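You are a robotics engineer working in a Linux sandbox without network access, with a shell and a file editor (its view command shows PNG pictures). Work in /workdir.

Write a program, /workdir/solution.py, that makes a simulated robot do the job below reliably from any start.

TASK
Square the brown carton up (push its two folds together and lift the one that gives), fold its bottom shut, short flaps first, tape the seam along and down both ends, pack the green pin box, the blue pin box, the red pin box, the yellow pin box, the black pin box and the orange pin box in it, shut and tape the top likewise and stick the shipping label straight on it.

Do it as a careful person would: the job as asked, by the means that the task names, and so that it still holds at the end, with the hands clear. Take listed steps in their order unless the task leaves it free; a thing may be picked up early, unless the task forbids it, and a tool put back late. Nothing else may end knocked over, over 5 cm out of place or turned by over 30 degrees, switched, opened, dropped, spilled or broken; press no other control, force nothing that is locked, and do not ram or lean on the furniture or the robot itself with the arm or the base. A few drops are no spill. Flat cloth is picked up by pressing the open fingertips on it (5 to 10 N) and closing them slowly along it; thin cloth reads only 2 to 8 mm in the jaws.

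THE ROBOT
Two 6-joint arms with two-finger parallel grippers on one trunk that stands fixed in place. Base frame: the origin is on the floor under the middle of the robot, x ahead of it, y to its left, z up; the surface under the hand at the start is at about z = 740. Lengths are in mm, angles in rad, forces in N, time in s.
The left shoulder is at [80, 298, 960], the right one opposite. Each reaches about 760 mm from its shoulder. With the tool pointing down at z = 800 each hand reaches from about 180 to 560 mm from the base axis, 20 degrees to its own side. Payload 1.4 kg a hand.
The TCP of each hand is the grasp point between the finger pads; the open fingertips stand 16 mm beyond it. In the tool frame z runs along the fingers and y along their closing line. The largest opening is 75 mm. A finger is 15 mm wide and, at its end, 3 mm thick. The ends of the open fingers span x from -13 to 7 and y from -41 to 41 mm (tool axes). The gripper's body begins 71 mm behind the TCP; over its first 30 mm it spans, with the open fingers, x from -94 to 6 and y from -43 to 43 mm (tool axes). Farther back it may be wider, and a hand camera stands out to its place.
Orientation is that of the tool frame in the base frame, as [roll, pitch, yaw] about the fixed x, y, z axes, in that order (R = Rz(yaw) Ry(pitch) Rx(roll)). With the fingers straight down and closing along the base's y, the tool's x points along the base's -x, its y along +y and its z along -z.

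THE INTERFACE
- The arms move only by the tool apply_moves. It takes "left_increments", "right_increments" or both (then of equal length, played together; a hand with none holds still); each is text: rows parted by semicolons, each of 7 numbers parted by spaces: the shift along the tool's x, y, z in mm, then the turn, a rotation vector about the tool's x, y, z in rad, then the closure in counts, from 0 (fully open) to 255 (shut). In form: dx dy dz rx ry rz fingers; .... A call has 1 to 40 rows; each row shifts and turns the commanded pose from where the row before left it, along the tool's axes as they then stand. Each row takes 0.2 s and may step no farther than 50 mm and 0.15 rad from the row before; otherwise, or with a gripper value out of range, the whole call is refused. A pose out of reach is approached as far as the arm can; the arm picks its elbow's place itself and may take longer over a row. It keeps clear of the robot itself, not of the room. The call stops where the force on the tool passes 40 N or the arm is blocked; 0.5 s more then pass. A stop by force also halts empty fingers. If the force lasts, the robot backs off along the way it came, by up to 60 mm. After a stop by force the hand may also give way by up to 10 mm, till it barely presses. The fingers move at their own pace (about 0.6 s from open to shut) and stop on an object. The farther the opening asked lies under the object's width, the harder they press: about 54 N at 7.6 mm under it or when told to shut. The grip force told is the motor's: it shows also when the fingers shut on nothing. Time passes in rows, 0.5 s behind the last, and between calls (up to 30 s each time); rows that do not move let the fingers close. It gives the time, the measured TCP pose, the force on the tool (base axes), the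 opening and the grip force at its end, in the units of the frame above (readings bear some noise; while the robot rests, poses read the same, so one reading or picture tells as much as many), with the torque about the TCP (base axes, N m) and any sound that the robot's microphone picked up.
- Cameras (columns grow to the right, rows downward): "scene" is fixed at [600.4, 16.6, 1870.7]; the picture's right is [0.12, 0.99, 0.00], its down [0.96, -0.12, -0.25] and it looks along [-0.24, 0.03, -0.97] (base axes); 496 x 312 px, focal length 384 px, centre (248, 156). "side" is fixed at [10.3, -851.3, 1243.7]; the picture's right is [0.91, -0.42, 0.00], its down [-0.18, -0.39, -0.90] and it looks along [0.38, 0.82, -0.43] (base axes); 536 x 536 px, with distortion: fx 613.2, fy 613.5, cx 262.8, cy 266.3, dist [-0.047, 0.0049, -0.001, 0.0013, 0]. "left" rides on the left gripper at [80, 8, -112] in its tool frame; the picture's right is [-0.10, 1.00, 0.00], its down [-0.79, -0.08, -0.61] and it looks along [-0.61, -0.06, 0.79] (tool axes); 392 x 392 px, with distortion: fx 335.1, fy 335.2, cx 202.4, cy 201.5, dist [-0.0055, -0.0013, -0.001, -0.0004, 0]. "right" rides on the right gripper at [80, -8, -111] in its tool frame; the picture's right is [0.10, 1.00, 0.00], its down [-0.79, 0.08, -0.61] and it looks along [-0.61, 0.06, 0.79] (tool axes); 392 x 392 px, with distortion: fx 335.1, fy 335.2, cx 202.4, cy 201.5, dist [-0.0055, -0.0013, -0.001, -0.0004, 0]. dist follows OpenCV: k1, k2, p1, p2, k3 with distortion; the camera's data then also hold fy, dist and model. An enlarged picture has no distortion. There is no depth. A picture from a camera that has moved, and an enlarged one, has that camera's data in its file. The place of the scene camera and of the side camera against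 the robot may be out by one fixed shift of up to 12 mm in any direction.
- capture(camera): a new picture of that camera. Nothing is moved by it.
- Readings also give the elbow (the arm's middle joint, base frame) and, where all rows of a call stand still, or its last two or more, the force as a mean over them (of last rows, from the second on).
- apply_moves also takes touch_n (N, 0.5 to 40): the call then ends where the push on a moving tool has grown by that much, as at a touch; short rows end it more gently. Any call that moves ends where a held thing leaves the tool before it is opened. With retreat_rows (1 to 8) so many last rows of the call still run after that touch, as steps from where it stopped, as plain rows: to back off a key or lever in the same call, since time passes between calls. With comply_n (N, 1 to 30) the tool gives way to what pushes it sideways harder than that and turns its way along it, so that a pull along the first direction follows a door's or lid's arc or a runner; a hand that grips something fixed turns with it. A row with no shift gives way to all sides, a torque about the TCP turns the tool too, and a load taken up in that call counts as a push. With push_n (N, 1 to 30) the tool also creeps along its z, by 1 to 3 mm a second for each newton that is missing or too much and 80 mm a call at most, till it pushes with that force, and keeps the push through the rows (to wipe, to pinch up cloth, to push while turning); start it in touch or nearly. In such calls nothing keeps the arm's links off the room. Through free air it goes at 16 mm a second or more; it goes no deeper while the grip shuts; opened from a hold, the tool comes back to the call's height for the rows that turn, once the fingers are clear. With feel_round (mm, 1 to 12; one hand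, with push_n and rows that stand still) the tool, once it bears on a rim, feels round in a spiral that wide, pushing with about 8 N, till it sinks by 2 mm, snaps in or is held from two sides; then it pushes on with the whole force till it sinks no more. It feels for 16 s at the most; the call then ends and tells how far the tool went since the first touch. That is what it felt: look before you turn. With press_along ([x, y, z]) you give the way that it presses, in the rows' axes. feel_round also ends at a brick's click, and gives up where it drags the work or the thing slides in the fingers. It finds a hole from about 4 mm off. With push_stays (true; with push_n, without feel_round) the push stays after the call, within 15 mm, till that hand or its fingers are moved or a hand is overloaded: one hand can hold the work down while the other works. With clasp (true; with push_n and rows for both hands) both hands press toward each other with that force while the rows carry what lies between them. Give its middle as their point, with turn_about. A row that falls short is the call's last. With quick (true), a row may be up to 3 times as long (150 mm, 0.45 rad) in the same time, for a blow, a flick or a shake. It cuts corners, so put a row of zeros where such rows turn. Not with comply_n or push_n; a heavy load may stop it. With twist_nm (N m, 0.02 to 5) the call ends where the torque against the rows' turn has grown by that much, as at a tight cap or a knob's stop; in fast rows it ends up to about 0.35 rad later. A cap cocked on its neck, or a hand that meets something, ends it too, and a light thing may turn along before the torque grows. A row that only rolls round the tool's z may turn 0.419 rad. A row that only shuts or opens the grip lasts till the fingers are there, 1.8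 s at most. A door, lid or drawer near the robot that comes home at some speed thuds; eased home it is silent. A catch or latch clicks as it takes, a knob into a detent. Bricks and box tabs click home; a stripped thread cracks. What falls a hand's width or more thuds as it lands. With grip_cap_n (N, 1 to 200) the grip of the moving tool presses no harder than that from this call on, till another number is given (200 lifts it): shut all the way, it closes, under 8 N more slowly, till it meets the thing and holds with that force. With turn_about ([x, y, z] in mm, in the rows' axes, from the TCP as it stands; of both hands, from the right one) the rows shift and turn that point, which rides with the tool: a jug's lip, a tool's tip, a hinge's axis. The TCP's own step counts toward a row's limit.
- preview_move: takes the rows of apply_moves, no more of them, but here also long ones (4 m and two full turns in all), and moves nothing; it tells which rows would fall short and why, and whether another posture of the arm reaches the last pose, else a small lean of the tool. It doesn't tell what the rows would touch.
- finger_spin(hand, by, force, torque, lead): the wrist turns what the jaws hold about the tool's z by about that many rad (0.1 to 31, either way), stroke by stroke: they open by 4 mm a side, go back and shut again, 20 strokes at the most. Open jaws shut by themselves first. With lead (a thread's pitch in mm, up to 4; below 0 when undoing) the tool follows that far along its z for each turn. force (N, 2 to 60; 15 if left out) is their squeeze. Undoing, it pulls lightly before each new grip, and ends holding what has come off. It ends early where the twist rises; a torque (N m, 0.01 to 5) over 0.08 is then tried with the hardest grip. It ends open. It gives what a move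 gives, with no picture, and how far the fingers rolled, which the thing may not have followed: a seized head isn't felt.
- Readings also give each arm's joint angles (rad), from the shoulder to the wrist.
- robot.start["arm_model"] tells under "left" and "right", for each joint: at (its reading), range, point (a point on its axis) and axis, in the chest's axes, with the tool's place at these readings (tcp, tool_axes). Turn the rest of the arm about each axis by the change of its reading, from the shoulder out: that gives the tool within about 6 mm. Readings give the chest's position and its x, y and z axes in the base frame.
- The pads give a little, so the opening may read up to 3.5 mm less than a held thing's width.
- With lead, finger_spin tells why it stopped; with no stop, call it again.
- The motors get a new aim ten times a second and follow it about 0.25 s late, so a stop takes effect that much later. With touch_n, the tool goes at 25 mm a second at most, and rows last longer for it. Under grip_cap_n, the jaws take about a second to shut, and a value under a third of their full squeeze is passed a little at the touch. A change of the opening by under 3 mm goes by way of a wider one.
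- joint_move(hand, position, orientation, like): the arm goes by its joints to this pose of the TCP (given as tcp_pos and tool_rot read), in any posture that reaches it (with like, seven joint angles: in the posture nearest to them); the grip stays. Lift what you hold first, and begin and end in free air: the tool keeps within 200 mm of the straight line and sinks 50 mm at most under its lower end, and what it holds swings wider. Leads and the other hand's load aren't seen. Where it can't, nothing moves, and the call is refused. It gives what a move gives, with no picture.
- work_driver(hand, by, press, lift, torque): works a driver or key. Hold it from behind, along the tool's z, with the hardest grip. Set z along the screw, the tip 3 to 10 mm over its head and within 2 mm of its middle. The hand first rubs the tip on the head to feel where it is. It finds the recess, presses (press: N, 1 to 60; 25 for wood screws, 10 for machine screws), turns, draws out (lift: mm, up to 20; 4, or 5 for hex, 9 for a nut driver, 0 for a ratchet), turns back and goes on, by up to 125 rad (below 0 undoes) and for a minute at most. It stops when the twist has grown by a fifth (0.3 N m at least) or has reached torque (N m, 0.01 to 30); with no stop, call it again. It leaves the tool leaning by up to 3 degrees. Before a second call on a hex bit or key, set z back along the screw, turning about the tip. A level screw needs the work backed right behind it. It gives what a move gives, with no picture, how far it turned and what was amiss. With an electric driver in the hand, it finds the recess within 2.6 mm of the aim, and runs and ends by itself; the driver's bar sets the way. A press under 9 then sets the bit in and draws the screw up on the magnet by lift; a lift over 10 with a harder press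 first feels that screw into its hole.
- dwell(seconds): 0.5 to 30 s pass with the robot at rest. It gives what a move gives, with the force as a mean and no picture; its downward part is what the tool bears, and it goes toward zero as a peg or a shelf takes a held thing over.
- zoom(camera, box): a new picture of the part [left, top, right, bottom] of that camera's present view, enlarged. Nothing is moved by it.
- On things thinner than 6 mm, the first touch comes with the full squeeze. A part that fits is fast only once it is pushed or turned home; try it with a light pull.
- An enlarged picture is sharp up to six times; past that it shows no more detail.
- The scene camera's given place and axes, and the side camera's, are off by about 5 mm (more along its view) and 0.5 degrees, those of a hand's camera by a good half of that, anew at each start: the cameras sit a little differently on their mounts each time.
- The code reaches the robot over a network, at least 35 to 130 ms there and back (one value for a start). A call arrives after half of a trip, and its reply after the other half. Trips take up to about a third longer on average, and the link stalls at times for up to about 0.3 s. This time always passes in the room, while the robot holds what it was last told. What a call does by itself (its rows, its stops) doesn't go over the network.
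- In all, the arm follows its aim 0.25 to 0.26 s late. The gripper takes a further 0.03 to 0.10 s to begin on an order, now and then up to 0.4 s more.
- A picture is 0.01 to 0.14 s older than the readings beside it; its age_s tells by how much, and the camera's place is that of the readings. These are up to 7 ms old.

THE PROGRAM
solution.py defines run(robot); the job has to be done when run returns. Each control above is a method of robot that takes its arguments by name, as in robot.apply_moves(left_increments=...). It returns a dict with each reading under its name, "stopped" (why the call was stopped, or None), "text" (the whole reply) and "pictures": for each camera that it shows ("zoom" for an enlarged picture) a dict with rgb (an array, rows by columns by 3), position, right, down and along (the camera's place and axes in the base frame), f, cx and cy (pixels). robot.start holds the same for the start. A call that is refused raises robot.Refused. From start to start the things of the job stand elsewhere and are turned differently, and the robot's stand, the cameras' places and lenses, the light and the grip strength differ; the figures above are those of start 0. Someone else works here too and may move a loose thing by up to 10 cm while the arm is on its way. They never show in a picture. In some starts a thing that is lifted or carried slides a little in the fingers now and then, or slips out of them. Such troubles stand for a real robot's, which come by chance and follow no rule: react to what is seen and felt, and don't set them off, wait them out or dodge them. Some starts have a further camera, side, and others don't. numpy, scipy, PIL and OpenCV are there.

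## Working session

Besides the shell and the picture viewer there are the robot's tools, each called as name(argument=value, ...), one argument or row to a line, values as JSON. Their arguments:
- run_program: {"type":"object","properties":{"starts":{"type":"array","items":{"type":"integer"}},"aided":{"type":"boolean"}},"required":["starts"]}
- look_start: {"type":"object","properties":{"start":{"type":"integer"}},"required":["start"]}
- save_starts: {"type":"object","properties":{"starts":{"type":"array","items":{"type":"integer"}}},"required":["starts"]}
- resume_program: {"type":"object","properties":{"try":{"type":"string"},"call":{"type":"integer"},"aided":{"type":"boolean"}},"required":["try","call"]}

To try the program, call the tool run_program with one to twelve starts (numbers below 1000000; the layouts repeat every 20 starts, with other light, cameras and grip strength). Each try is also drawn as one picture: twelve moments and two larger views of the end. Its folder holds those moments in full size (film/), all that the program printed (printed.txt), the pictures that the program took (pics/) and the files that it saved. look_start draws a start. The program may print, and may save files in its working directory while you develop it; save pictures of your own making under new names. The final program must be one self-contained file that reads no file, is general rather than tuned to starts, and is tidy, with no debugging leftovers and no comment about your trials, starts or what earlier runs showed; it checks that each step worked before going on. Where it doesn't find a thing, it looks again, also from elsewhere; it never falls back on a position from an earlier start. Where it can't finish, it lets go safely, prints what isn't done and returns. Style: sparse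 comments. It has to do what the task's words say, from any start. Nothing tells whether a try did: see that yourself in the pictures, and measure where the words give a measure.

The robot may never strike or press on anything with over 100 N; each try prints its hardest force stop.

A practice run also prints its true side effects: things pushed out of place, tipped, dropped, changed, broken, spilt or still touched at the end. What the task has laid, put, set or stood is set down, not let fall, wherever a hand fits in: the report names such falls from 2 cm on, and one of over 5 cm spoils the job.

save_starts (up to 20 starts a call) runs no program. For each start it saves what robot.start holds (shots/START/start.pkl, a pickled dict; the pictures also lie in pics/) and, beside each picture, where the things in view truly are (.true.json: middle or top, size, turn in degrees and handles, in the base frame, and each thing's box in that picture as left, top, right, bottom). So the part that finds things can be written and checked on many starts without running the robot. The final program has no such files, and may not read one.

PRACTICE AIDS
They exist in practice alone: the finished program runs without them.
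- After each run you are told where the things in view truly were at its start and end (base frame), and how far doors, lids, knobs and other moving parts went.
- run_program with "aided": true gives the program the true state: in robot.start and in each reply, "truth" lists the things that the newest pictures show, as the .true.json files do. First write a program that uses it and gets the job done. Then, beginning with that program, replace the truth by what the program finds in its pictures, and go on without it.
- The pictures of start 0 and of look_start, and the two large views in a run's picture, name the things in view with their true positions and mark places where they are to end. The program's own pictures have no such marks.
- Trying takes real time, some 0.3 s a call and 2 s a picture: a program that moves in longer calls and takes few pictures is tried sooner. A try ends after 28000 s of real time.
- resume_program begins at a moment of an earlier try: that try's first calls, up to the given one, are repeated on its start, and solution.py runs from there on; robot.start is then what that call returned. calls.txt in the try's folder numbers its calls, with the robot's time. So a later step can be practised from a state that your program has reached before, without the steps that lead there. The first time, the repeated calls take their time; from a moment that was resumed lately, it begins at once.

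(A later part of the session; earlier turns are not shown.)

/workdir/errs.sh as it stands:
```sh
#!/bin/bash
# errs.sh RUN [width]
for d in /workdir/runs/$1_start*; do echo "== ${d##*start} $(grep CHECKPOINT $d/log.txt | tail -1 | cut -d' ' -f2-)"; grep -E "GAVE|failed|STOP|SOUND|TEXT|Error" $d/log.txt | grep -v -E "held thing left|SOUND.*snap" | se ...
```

```bash
cd /workdir; ./errs.sh 065 150 | head -70
```

```text
== 100 return_gun call 662 t 1091.6
   STOP 617 stopped in row 2 (left hand): the force on the tool passed its limit a [-1.1, 0.5, 1.2] [0.1, 1.3, 0.3]
1018s #619 failed stopped in row 2 (left hand): the force on the tool passed its limit at 40 N (the readings
== 109 seal_bottom call 257 t 439.6
   TEXT 294 left : row 2 (row 2: the arm would meet the robot's body; short by 7.0 mm and 0.017 rad)
506s #297 failed the hands did not meet the carton's ends
   TEXT 308 left : row 1 (row 1: the arm would meet the robot's body; short by 5.0 mm and 0.017 rad)
   TEXT 309 left : row 1 (row 1: the arm would meet the robot's body; short by 5.0 mm and 0.017 rad)
   TEXT 310 left : row 1 (row 1: the arm would meet the robot's body; short by 5.0 mm and 0.017 rad)
   TEXT 311 left : row 1 (row 1: the arm would meet the robot's body; short by 8.0 mm and 0.017 rad)
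533s #314 failed the hands did not meet the carton's ends
   STOP 324 stopped in row 2 (right hand): the force on the tool passed its limit  [-1.4, 0.1, 2.0] [-1.9, -2.0, 10.2]
554s #326 failed stopped in row 2 (right hand): the force on the tool passed its limit at 44 N (the reading
GAVE UP in stand_upright stopped in row 2 (right hand): the force on the tool passed its limit at 44 N (the readings are from after the stop); the com
554s #328 failed end
== 81 return_gun call 701 t 1116.9
   TEXT 312 left : row 1 (row 1: the arm can't take that pose from this posture; short by 0.0 mm and 0.087 rad)
== 84 return_gun call 802 t 1365.4
   TEXT 231 right : row 2 (row 2: the arm would meet the robot's body; short by 5.0 mm and 0.0 rad)
417s #245 failed the tape did not come off in one piece
   STOP 389 stopped in row 1 (left hand): the force on the tool passed its limit a [0.0, 1.0, 0.7] [1.3, 0.2, -0.4]
689s #391 failed stopped in row 1 (left hand): the force on the tool passed its limit at 46 N (the readings
== 86 return_gun call 677 t 1111.5
== 88 return_gun call 662 t 1090.0
== 90 return_gun call 791 t 1297.3
769s #471 failed the orange pin box is not where it was
955s #589 failed the tape did not take
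== 91 return_gun call 629 t 1002.9
   TEXT 437 left : row 1 (row 1: the arm can't take that pose from this posture; short by 0.0 mm and 0.052 rad)
== 92 return_gun call 664 t 1077.6
== 93 return_gun call 745 t 1259.5
   STOP 183 stopped in row 4 (right hand): the force on the tool changed by as muc [0.3, -0.3, 3.2] [0.2, 0.6, 0.6]
323s #185 failed the hand met something over the tape gun
   STOP 517 stopped in row 1 (right hand): the force on the tool passed its limit  [-1.1, 1.8, 4.5] [-0.8, -0.3, 0.0]
881s #519 failed stopped in row 1 (right hand): the force on the tool passed its limit at 40 N (the reading
   STOP 571 stopped in row 4 (right hand): the force on the tool changed by as muc [-0.6, 0.9, 3.7] [-0.7, 0.6, -0.3]
966s #573 failed the hand met something over the tape gun
== 94 return_gun call 677 t 1087.1
702s #440 failed the orange pin box was missed
== 99 return_gun call 672 t 1113.2
   TEXT 420 left : row 1 (row 1: the arm can't take that pose from this posture; short by 0.0 mm and 0.052 rad)
```

```bash
cd /workdir && mkdir -p bak/src_1316 && cp src/*.py bak/src_1316/ && wc -l src/*.py && ./errs.sh 065 200 | head -80
```

```text
   185 src/a_kin.py
   374 src/b_motion.py
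   193 src/c_vision.py
   297 src/d_find.py
   135 src/e_sight.py
   217 src/f_gun.py
   693 src/g_carton.py
   159 src/h_tape.py
   258 src/i_pack.py
   131 src/j_label.py
    22 src/z_run.py
  2664 total
== 100 return_gun call 662 t 1091.6
   STOP 617 stopped in row 2 (left hand): the force on the tool passed its limit a [-1.1, 0.5, 1.2] [0.1, 1.3, 0.3]
1018s #619 failed stopped in row 2 (left hand): the force on the tool passed its limit at 40 N (the readings
== 109 seal_bottom call 257 t 439.6
   TEXT 294 left : row 2 (row 2: the arm would meet the robot's body; short by 7.0 mm and 0.017 rad)
506s #297 failed the hands did not meet the carton's ends
   TEXT 308 left : row 1 (row 1: the arm would meet the robot's body; short by 5.0 mm and 0.017 rad)
   TEXT 309 left : row 1 (row 1: the arm would meet the robot's body; short by 5.0 mm and 0.017 rad)
   TEXT 310 left : row 1 (row 1: the arm would meet the robot's body; short by 5.0 mm and 0.017 rad)
   TEXT 311 left : row 1 (row 1: the arm would meet the robot's body; short by 8.0 mm and 0.017 rad)
533s #314 failed the hands did not meet the carton's ends
   STOP 324 stopped in row 2 (right hand): the force on the tool passed its limit  [-1.4, 0.1, 2.0] [-1.9, -2.0, 10.2]
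554s #326 failed stopped in row 2 (right hand): the force on the tool passed its limit at 44 N (the reading
GAVE UP in stand_upright stopped in row 2 (right hand): the force on the tool passed its limit at 44 N (the readings are from after the stop); the commanded pose is now the measured one
554s #328 failed end
== 81 return_gun call 701 t 1116.9
   TEXT 312 left : row 1 (row 1: the arm can't take that pose from this posture; short by 0.0 mm and 0.087 rad)
== 84 return_gun call 802 t 1365.4
   TEXT 231 right : row 2 (row 2: the arm would meet the robot's body; short by 5.0 mm and 0.0 rad)
417s #245 failed the tape did not come off in one piece
   STOP 389 stopped in row 1 (left hand): the force on the tool passed its limit a [0.0, 1.0, 0.7] [1.3, 0.2, -0.4]
689s #391 failed stopped in row 1 (left hand): the force on the tool passed its limit at 46 N (the readings
== 86 return_gun call 677 t 1111.5
== 88 return_gun call 662 t 1090.0
== 90 return_gun call 791 t 1297.3
769s #471 failed the orange pin box is not where it was
955s #589 failed the tape did not take
== 91 return_gun call 629 t 1002.9
   TEXT 437 left : row 1 (row 1: the arm can't take that pose from this posture; short by 0.0 mm and 0.052 rad)
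== 92 return_gun call 664 t 1077.6
== 93 return_gun call 745 t 1259.5
   STOP 183 stopped in row 4 (right hand): the force on the tool changed by as muc [0.3, -0.3, 3.2] [0.2, 0.6, 0.6]
323s #185 failed the hand met something over the tape gun
   STOP 517 stopped in row 1 (right hand): the force on the tool passed its limit  [-1.1, 1.8, 4.5] [-0.8, -0.3, 0.0]
881s #519 failed stopped in row 1 (right hand): the force on the tool passed its limit at 40 N (the reading
   STOP 571 stopped in row 4 (right hand): the force on the tool changed by as muc [-0.6, 0.9, 3.7] [-0.7, 0.6, -0.3]
966s #573 failed the hand met something over the tape gun
== 94 return_gun call 677 t 1087.1
702s #440 failed the orange pin box was missed
== 99 return_gun call 672 t 1113.2
   TEXT 420 left : row 1 (row 1: the arm can't take that pose from this posture; short by 0.0 mm and 0.052 rad)
```

```bash
cd /workdir && cat build.py && cat dev.py && cat stub_all.py
```

```text
import ast,glob,re,sys
s=''.join(open(f).read() for f in sorted(glob.glob('/workdir/src/*.py')))
lines=s.split('\n');drop=set()
for n in ast.walk(ast.parse(s)):
    if isinstance(n,ast.Expr) and isinstance(n.value,ast.Call) and getattr(n.value.func,'attr','')=='note': drop|=set(range(n.lineno-1,n.end_lineno))
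    if isinstance(n,ast.FunctionDef) and n.name=='note': drop|=set(range(n.lineno-1,n.end_lineno+1))
s='\n'.join(l for i,l in enumerate(lines) if i not in drop)
s=re.sub(r'except Failed as trouble:(\n\s+if attempt ==)',r'except Failed:\1',s)
ast.parse(s);open(sys.argv[1] if len(sys.argv)>1 else '/workdir/solution.py','w').write(s);print(len(s.split('\n')),'lines')
# development harness: exec'd by the experiment solution.py
import glob as _g, pickle, time, os, sys, traceback
for _f in sorted(_g.glob('/workdir/src/*.py')): exec(compile(open(_f).read(),_f,'exec'))
from PIL import Image
np.set_printoptions(precision=1,suppress=True,linewidth=200)
_log=open('log.txt','a') if '/runs/' in os.getcwd() else sys.stdout
def log(*a):
    print(*a,file=_log,flush=True)
class Counting:
    def __init__(s,robot,n=0):
        s.r=robot;s.n=n;s.start=robot.start;s.Refused=robot.Refused;s.t=robot.start.get('t',0);s.truth={};s.pics=0;s.note(robot.start)
    def note(s,r):
        s.last=r.get('truth') or []
        for t in s.last: s.truth[t['name']+(str([round(v/60) for v in t['centre']]) if t['name']=='pin box' else '')]=t
    def __getattr__(s,k):
        f=getattr(s.r,k)
        def g(**kw):
            s.n+=1
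            r=f(**kw)
            s.t=r.get('t',s.t)
            if 'truth' in r: s.note(r)
            if r.get('stopped'): log('   STOP',s.n,r['stopped'][:70],r.get('left_force'),r.get('right_force'))
            h=[l for l in r['text'].split('\n') if l.startswith('heard') and set(l[7:].split(', '))!={'rip'}]
            if h: log('   SOUND',s.n,h)
            if 'short by' in r.get('text',''): log('   TEXT',s.n,[l for l in r['text'].split('\n') if 'short by' in l][0][:200])
            return r
        return g
def plain(v):
    if isinstance(v,View): return ('VIEW',{**v.__dict__,'blurred':{},'flutes':None})
    if isinstance(v,list): return [plain(x) for x in v]
    if isinstance(v,dict): return {k:plain(x) for k,x in v.items()}
    return v
def unplain(v):
    if isinstance(v,tuple) and len(v)==2 and isinstance(v[0],str) and v[0]=='VIEW':
        o=View.__new__(View);o.__dict__.update(v[1],blurred={},flutes=None);return o
    if isinstance(v,list): return [unplain(x) for x in v]
    if isinstance(v,dict): return {k:unplain(x) for k,x in v.items()}
    return v
def save(j,name):
    d=plain({k:v for k,v in j.__dict__.items() if k not in('robot','L','R','reply')})
    pickle.dump((j.robot.n,d,j.L.__dict__,j.R.__dict__,j.robot.truth),open(f'ck_{name}.pkl','wb'));log('CHECKPOINT',name,'call',j.robot.n,'t',j.robot.t)
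def load(cls,robot,path):
    n,d,l,r,truth=pickle.load(open('/workdir/runs/'+path+'.pkl','rb'))
    j=cls.__new__(cls);j.carried=None;j.lid_seen=True;j.crowded=False;j.taping_grasp=gun_grasp(20,1);j.__dict__.update(unplain(d))
    if robot is not None: j.robot=Counting(robot,n);j.reply=robot.start;j.robot.truth=truth
    else: j.truth=truth
    j.L=Arm.__new__(Arm);j.L.__dict__.update(l);j.R=Arm.__new__(Arm);j.R.__dict__.update(r)
    if 'table' not in d:
        for a in (j.L,j.R): j.scene.hide(a.balls(a.home))
        j.table=find_table(j.scene,j.leaflet)
    return j
_k=[0]
def keep(rgb,name):
    _k[0]+=1;Image.fromarray(rgb).save(f's{_k[0]:02d}_{name}.png')
def shot(j,name,centre,size=250,cam='side'):
    if cam not in j.cams: cam='scene'
    p=j.cams[cam];c=at(inv(camera_pose(p)),centre);u=p['f']*c[:2]/c[2]+[p['cx'],p['cy']];h=p['f']*size/c[2]
    H,W=p['shape'][:2];hx=h*W/H
    r=j.robot.zoom(camera=cam,box=[int(max(0,u[0]-hx)),int(max(0,u[1]-h)),int(min(W,u[0]+hx)),int(min(H,u[1]+h))])
    keep(r['pictures']['zoom']['rgb'],name+'_'+cam);return r.get('truth')
def cams_of(robot): return {c:{**{k:v for k,v in p.items() if k!='rgb'},'shape':p['rgb'].shape} for c,p in robot.start['pictures'].items()}
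def state(j,tag='',arms=None):
    log(tag,'n',j.robot.n,*[f"| {a.name[0]} now {a.now[:3,3]} aim-now {a.aim[:3,3]-a.now[:3,3]} dr {deg(rotvec(a.aim[:3,:3]@a.now[:3,:3].T))} F {a.force} gap {a.gap}" for a in arms or (j.L,j.R)])
def brief(T):
    s=[]
    for t in T or []:
        n=t['name'].replace('brown carton','C')
        if 'now' in t and (abs(t['now'])<3 or abs(t['now']-90)<(2 if 'wall' in n else 4)): continue
        if 'now' in t: s.append(f"{''.join(w[0] for w in n.split()[1:])}={t['now']:.0f}" if 'wall' not in n else f"{n.split()[1]}W={t['now']:.0f}")
        elif n in('C','red tape gun'): s.append(f"{n[-3:]}{[int(v) for v in t['centre']]} yaw{t['yaw']:.0f} tilt{t['tilt']}")
    return ' '.join(sorted(s))
def fresh(robot,cls):
    j=cls(Counting(robot));j.cams=cams_of(robot);return j
def tget(T,name):
    return next((t for t in T or [] if t['name']==name or t['name']=='brown carton '+name),None)
def mg(arm,Ts): return np.round([arm.margin(T) for T in Ts],2).tolist()
def look2(j,n,c,size=220):
    T=shot(j,n,vec(*c),size);T2=j.robot.capture(camera='scene').get('truth') or [];T=list({t['name']:t for t in (T or [])+T2}.values());log(n,brief(T));return T
class Fake:
    def __init__(s,k): s.start=pickle.load(open(f'/workdir/shots/{k}/start.pkl','rb'))
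def lay(cls,k):
    j=cls(Fake(k));j.__dict__.update(pickle.load(open(f'/workdir/tmp/lay{k}.pkl','rb')));return j
def plot(j,extra=(),title='',sc=.3):
    im=np.full((int(800*sc),int(1400*sc),3),255,np.uint8)
    px=lambda P:np.int32(np.c_[(750-P[:,1])*sc*1.0-10,(820-P[:,0])*sc])
    def draw(b,c):
        T,h=b;P=at(T,np.array([[sx*h[0],sy*h[1],0] for sx,sy in((1,1),(1,-1),(-1,-1),(-1,1))]));cv2.polylines(im,[px(P)],True,c,1,cv2.LINE_AA)
    draw(block(j.table,-345,135,-570,570,0,0),(180,150,100));draw(PLATFORM,(128,128,128))
    for n,bs in j.blocks.items():
        if n not in('table','wall'):
            for b in bs[n=='leaflet':]: draw(b,(0,0,0))
    for bs,c in extra:
        for b in bs: draw(b,c)
    cv2.putText(im,title,(3,12),0,.4,(0,0,200),1,cv2.LINE_AA);return Image.fromarray(im)
def fmt(v):
    if isinstance(v,np.ndarray) and v.shape==(4,4): return f'<{v[0,3]:.0f},{v[1,3]:.0f},{v[2,3]:.0f}|{deg(yaw_of(v)):.1f}>'
    if isinstance(v,np.ndarray): return '['+' '.join(f'{x:.1f}' for x in v.ravel())+']'
    if isinstance(v,(float,np.floating)): return f'{v:.2f}'
    if isinstance(v,(tuple,list)): return '('+','.join(map(fmt,v))+')'
    return str(v)
def drawn(view,edges,C):
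    im=view.rgb.copy()
    for x0,x1,y0,y1,z,*_ in edges:
        p=(view.pixels(at(C,[[x0,y0,z],[x1,y1,z]]))*8).astype(int)
        for a in p: cv2.circle(im,tuple(map(int,a)),16,(0,0,255),-1,cv2.LINE_AA,3)
    return im
def devcls(cls,pics=(),truths=(),quiet=(),cks=()):
    class Dev(cls):
        def note(s,tag,*a):
            extra=''
            if tag=='tumbled':
                pickle.dump((plain(a[-1]),a[0],a[3],s.robot.last),open(f't_{s.robot.n}.pkl','wb'));a=a[:-1]
                extra=' '.join(f"box{[int(v) for v in t['centre']]}t{t['tilt']}y{t['yaw']:.0f}" for t in s.robot.last if t['name']=='pin box' and np.linalg.norm(np.subtract(t['centre'][:2],a[3][:2]))<60)
            elif a and isinstance(a[-1],list) and isinstance(a[-2],View):
                pickle.dump((plain(a[-2]),a[-1],a[-3],s.carton,s.robot.last),open(f'v_{s.robot.n}.pkl','wb'))
                if tag in pics or '*' in pics: keep(drawn(a[-2],a[-1],a[-3]),tag)
                if tag=='locate' and max(a[1])<.3 and a[0]==0: keep(drawn(a[-2],a[-1],a[-3]),tag)
                a=a[:-2]+('from',s.carton);extra=brief(s.robot.last)
            elif a and isinstance(a[-1],View):
                pickle.dump((plain(a[-1]),s.L.__dict__,s.R.__dict__,getattr(s,'grasp',None),s.boxes,s.robot.last),open(f'h_{tag}_{s.robot.n}.pkl','wb'));a=a[:-1]
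            elif tag=='failed':
                T=shot(s,tag,vec(380,0,800),480);keep(s.robot.capture(camera='scene')['pictures']['scene']['rgb'],tag)
                extra=brief(T)+' '+' '.join(f"box{[int(v) for v in t['centre']]}t{t['tilt']}" for t in s.robot.last if t['name']=='pin box')
            elif tag in pics or ('*' in pics and tag not in quiet):
                c=s.focus if getattr(s,'focus',None) is not None else (at(s.carton,[0,0,110]),260)
                T=shot(s,tag,*c);extra=brief(T)
            elif tag in truths: extra=brief(s.robot.capture(camera='scene').get('truth'))
            elif tag=='flat': extra=brief([t for t in s.robot.last if 'now' not in t])
            if tag in cks: save(s,tag+str(s.robot.n))
            if tag not in quiet: log(f'{s.robot.t:.0f}s #{s.robot.n}',tag,*map(fmt,a),extra)
    return Dev
def stages(robot,cls,names,ck=None,**k):
    """runs stages; ck: 'NNN_start*/ck_x' of this start"""
    D=devcls(cls,**k)
    j=load(D,robot,ck) if ck else fresh(robot,D)
    try:
        for n in names:
            n,*a=n if isinstance(n,tuple) else (n,)
            if callable(n): n(j,*a);n=n.__name__
            else: getattr(j,n)(*a)
            save(j,n+''.join(map(str,a)))
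    except Failed as e: log('GAVE UP in',n,e);j.note('failed','end')
    except Exception: log(traceback.format_exc()[-900:])
    return j
exec(open('/workdir/dev.py').read())
ALL=['calibrate','park_gun','clear_work_spot','square','stand_inverted','fold_bottom_shorts','seal_bottom','stand_upright','pack','seal_top','ready_label','stick_label','return_gun']
def run(robot):
    stages(robot,Labelling,ALL,pics=('ended','wiped'),truths=('carried','near90','gripped','put','far80'),quiet=('way',),cks=('shut',))
```

```bash
cd /workdir && grep -n "CHECKPOINT" runs/065_start109/log.txt; sed -n '/CHECKPOINT seal_bottom/,$p' runs/065_start109/log.txt | cut -c1-260; ls runs/065_start109 | head -80 | tr '\n' ' '
```

```text
1:CHECKPOINT calibrate call 32 t 43.0
5:CHECKPOINT park_gun call 62 t 98.8
6:CHECKPOINT clear_work_spot call 62 t 98.8
19:CHECKPOINT square call 109 t 190.6
24:CHECKPOINT stand_inverted call 126 t 219.9
33:CHECKPOINT fold_bottom_shorts call 154 t 266.8
44:CHECKPOINT shut186 call 186 t 327.4
94:CHECKPOINT seal_bottom call 257 t 439.6
CHECKPOINT seal_bottom call 257 t 439.6
443s #259 locate 0 (0.34) 0.00 <330,-153,740|29.7> from <333,-153,740|29.1> C[259, -194, 869] yaw-61 tilt90 rbf=96 rightW=88
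443s #259 clasp (60,35,0) 1.00 
443s #259 clasp (60,35,0) 1.00 
443s #259 clasp (60,35,0) 1.00 
443s #259 clasp (60,35,0) 1.00 
453s #263 clasped [1.2 111.7 1.3] [4.2 -115.1 -3.5] 
458s #268 carried [3.8 111.5 -3.5] [5.3 -113.6 -1.9] C[250, -46, 869] yaw-89 tilt90 lbf=94 leftW=88 rbf=96 rightW=88
465s #272 locate 0 (0.30) 0.00 <327,-41,740|0.6> from <322,-40,740|0.0> C[247, -45, 869] yaw-89 tilt90 gun[492, -440, 769] yaw73 tilt0 rbf=96 rightW=88
465s #272 clasp (27,60,0) 0.25 
465s #272 clasp (27,65,0) 0.55 
476s #276 clasped [0.2 112.9 6.9] [-2.8 -112.5 1.8] 
487s #284 carried [-6.4 113.5 2.2] [-16.6 -110.7 -2.2] C[331, -42, 905] yaw-89 tilt180 leftW=88 rbf=95 rightW=88
495s #288 locate 0 (0.42) 0.00 <315,-38,740|1.2> from <322,-40,740|0.0> C[331, -42, 905] yaw-89 tilt180 gun[492, -440, 769] yaw73 tilt0 rightW=88
495s #288 clasp (35,55,0) -0.37 
495s #288 clasp (35,60,0) 0.17 
   TEXT 294 left hand out of reach, approached as far as the arm can: row 2 (row 2: the arm would meet the robot's body; short by 7.0 mm and 0.017 rad)
505s #294 clasped [-2.3 132.4 -10.3] [-2.3 -122.4 3.1] 
506s #297 failed the hands did not meet the carton's ends C[331, -42, 905] yaw-89 tilt180 leftW=88 rbf=95 rightW=88 box[315, 465, 755]t0 box[385, 287, 755]t0 box[436, 457, 755]t0 box[298, 385, 755]t0 box[250, 300, 755]t0 box[521, 387, 755]t0
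522s #305 locate 0 (0.42,0.20) 0.00 <315,-37,740|1.4> from <315,-38,740|1.2> C[331, -42, 905] yaw-89 tilt180 gun[492, -440, 769] yaw73 tilt0
522s #305 clasp (35,55,0) -0.37 
522s #305 clasp (35,60,0) 0.18 
   TEXT 308 left hand out of reach, approached as far as the arm can: row 1 (row 1: the arm would meet the robot's body; short by 5.0 mm and 0.017 rad)
   TEXT 309 left hand out of reach, approached as far as the arm can: row 1 (row 1: the arm would meet the robot's body; short by 5.0 mm and 0.017 rad)
   TEXT 310 left hand out of reach, approached as far as the arm can: row 1 (row 1: the arm would meet the robot's body; short by 5.0 mm and 0.017 rad)
   TEXT 311 left hand out of reach, approached as far as the arm can: row 1 (row 1: the arm would meet the robot's body; short by 8.0 mm and 0.017 rad)
532s #311 clasped [2.1 137.7 -9.3] [-4.1 -128.7 -0.8] 
533s #314 failed the hands did not meet the carton's ends C[331, -42, 905] yaw-89 tilt180 backW=92 leftW=88 rbf=95 rightW=88 box[315, 465, 755]t0 box[385, 287, 755]t0 box[436, 457, 755]t0 box[298, 385, 755]t0 box[250, 300, 755]t0 box[521, 387, 755]t0
549s #322 locate 0 (0.42,0.20) 0.00 <316,-36,740|1.4> from <315,-37,740|1.4> C[331, -42, 905] yaw-89 tilt180
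549s #322 clasp (35,55,0) -0.37 
549s #322 clasp (35,60,0) 0.18 
   STOP 324 stopped in row 2 (right hand): the force on the tool passed its limit  [-1.4, 0.1, 2.0] [-1.9, -2.0, 10.2]
554s #326 failed stopped in row 2 (right hand): the force on the tool passed its limit at 44 N (the reading C[331, -42, 905] yaw-89 tilt180 leftW=88 rightW=88 box[315, 465, 755]t0 box[385, 287, 755]t0 box[436, 457, 755]t0 box[298, 385, 755]t0 box[250, 300, 755
GAVE UP in stand_upright stopped in row 2 (right hand): the force on the tool passed its limit at 44 N (the readings are from after the stop); the commanded pose is now the measured one
554s #328 failed end C[331, -42, 905] yaw-89 tilt180 leftW=88 rightW=88 box[315, 465, 755]t0 box[385, 287, 755]t0 box[436, 457, 755]t0 box[298, 385, 755]t0 box[250, 300, 755]t0 box[521, 387, 755]t0
calls.txt ck_calibrate.pkl ck_clear_work_spot.pkl ck_fold_bottom_shorts.pkl ck_park_gun.pkl ck_seal_bottom.pkl ck_shut186.pkl ck_square.pkl ck_stand_inverted.pkl film film.png h_above_193.pkl h_above_38.pkl h_above_50.pkl log.txt pics printed.txt s01_locate.png s02_ended_side.png s03_locate.png s04_failed_side.png s05_failed.png s06_failed_side.png s07_failed.png s08_failed_side.png s09_failed.png s10_failed_side.png s11_failed.png solution.py v_109.pkl v_126.pkl v_139.pkl v_154.pkl v_155.pkl v_166.pkl v_188.pkl v_259.pkl v_272.pkl v_288.pkl v_305.pkl v_322.pkl 
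```

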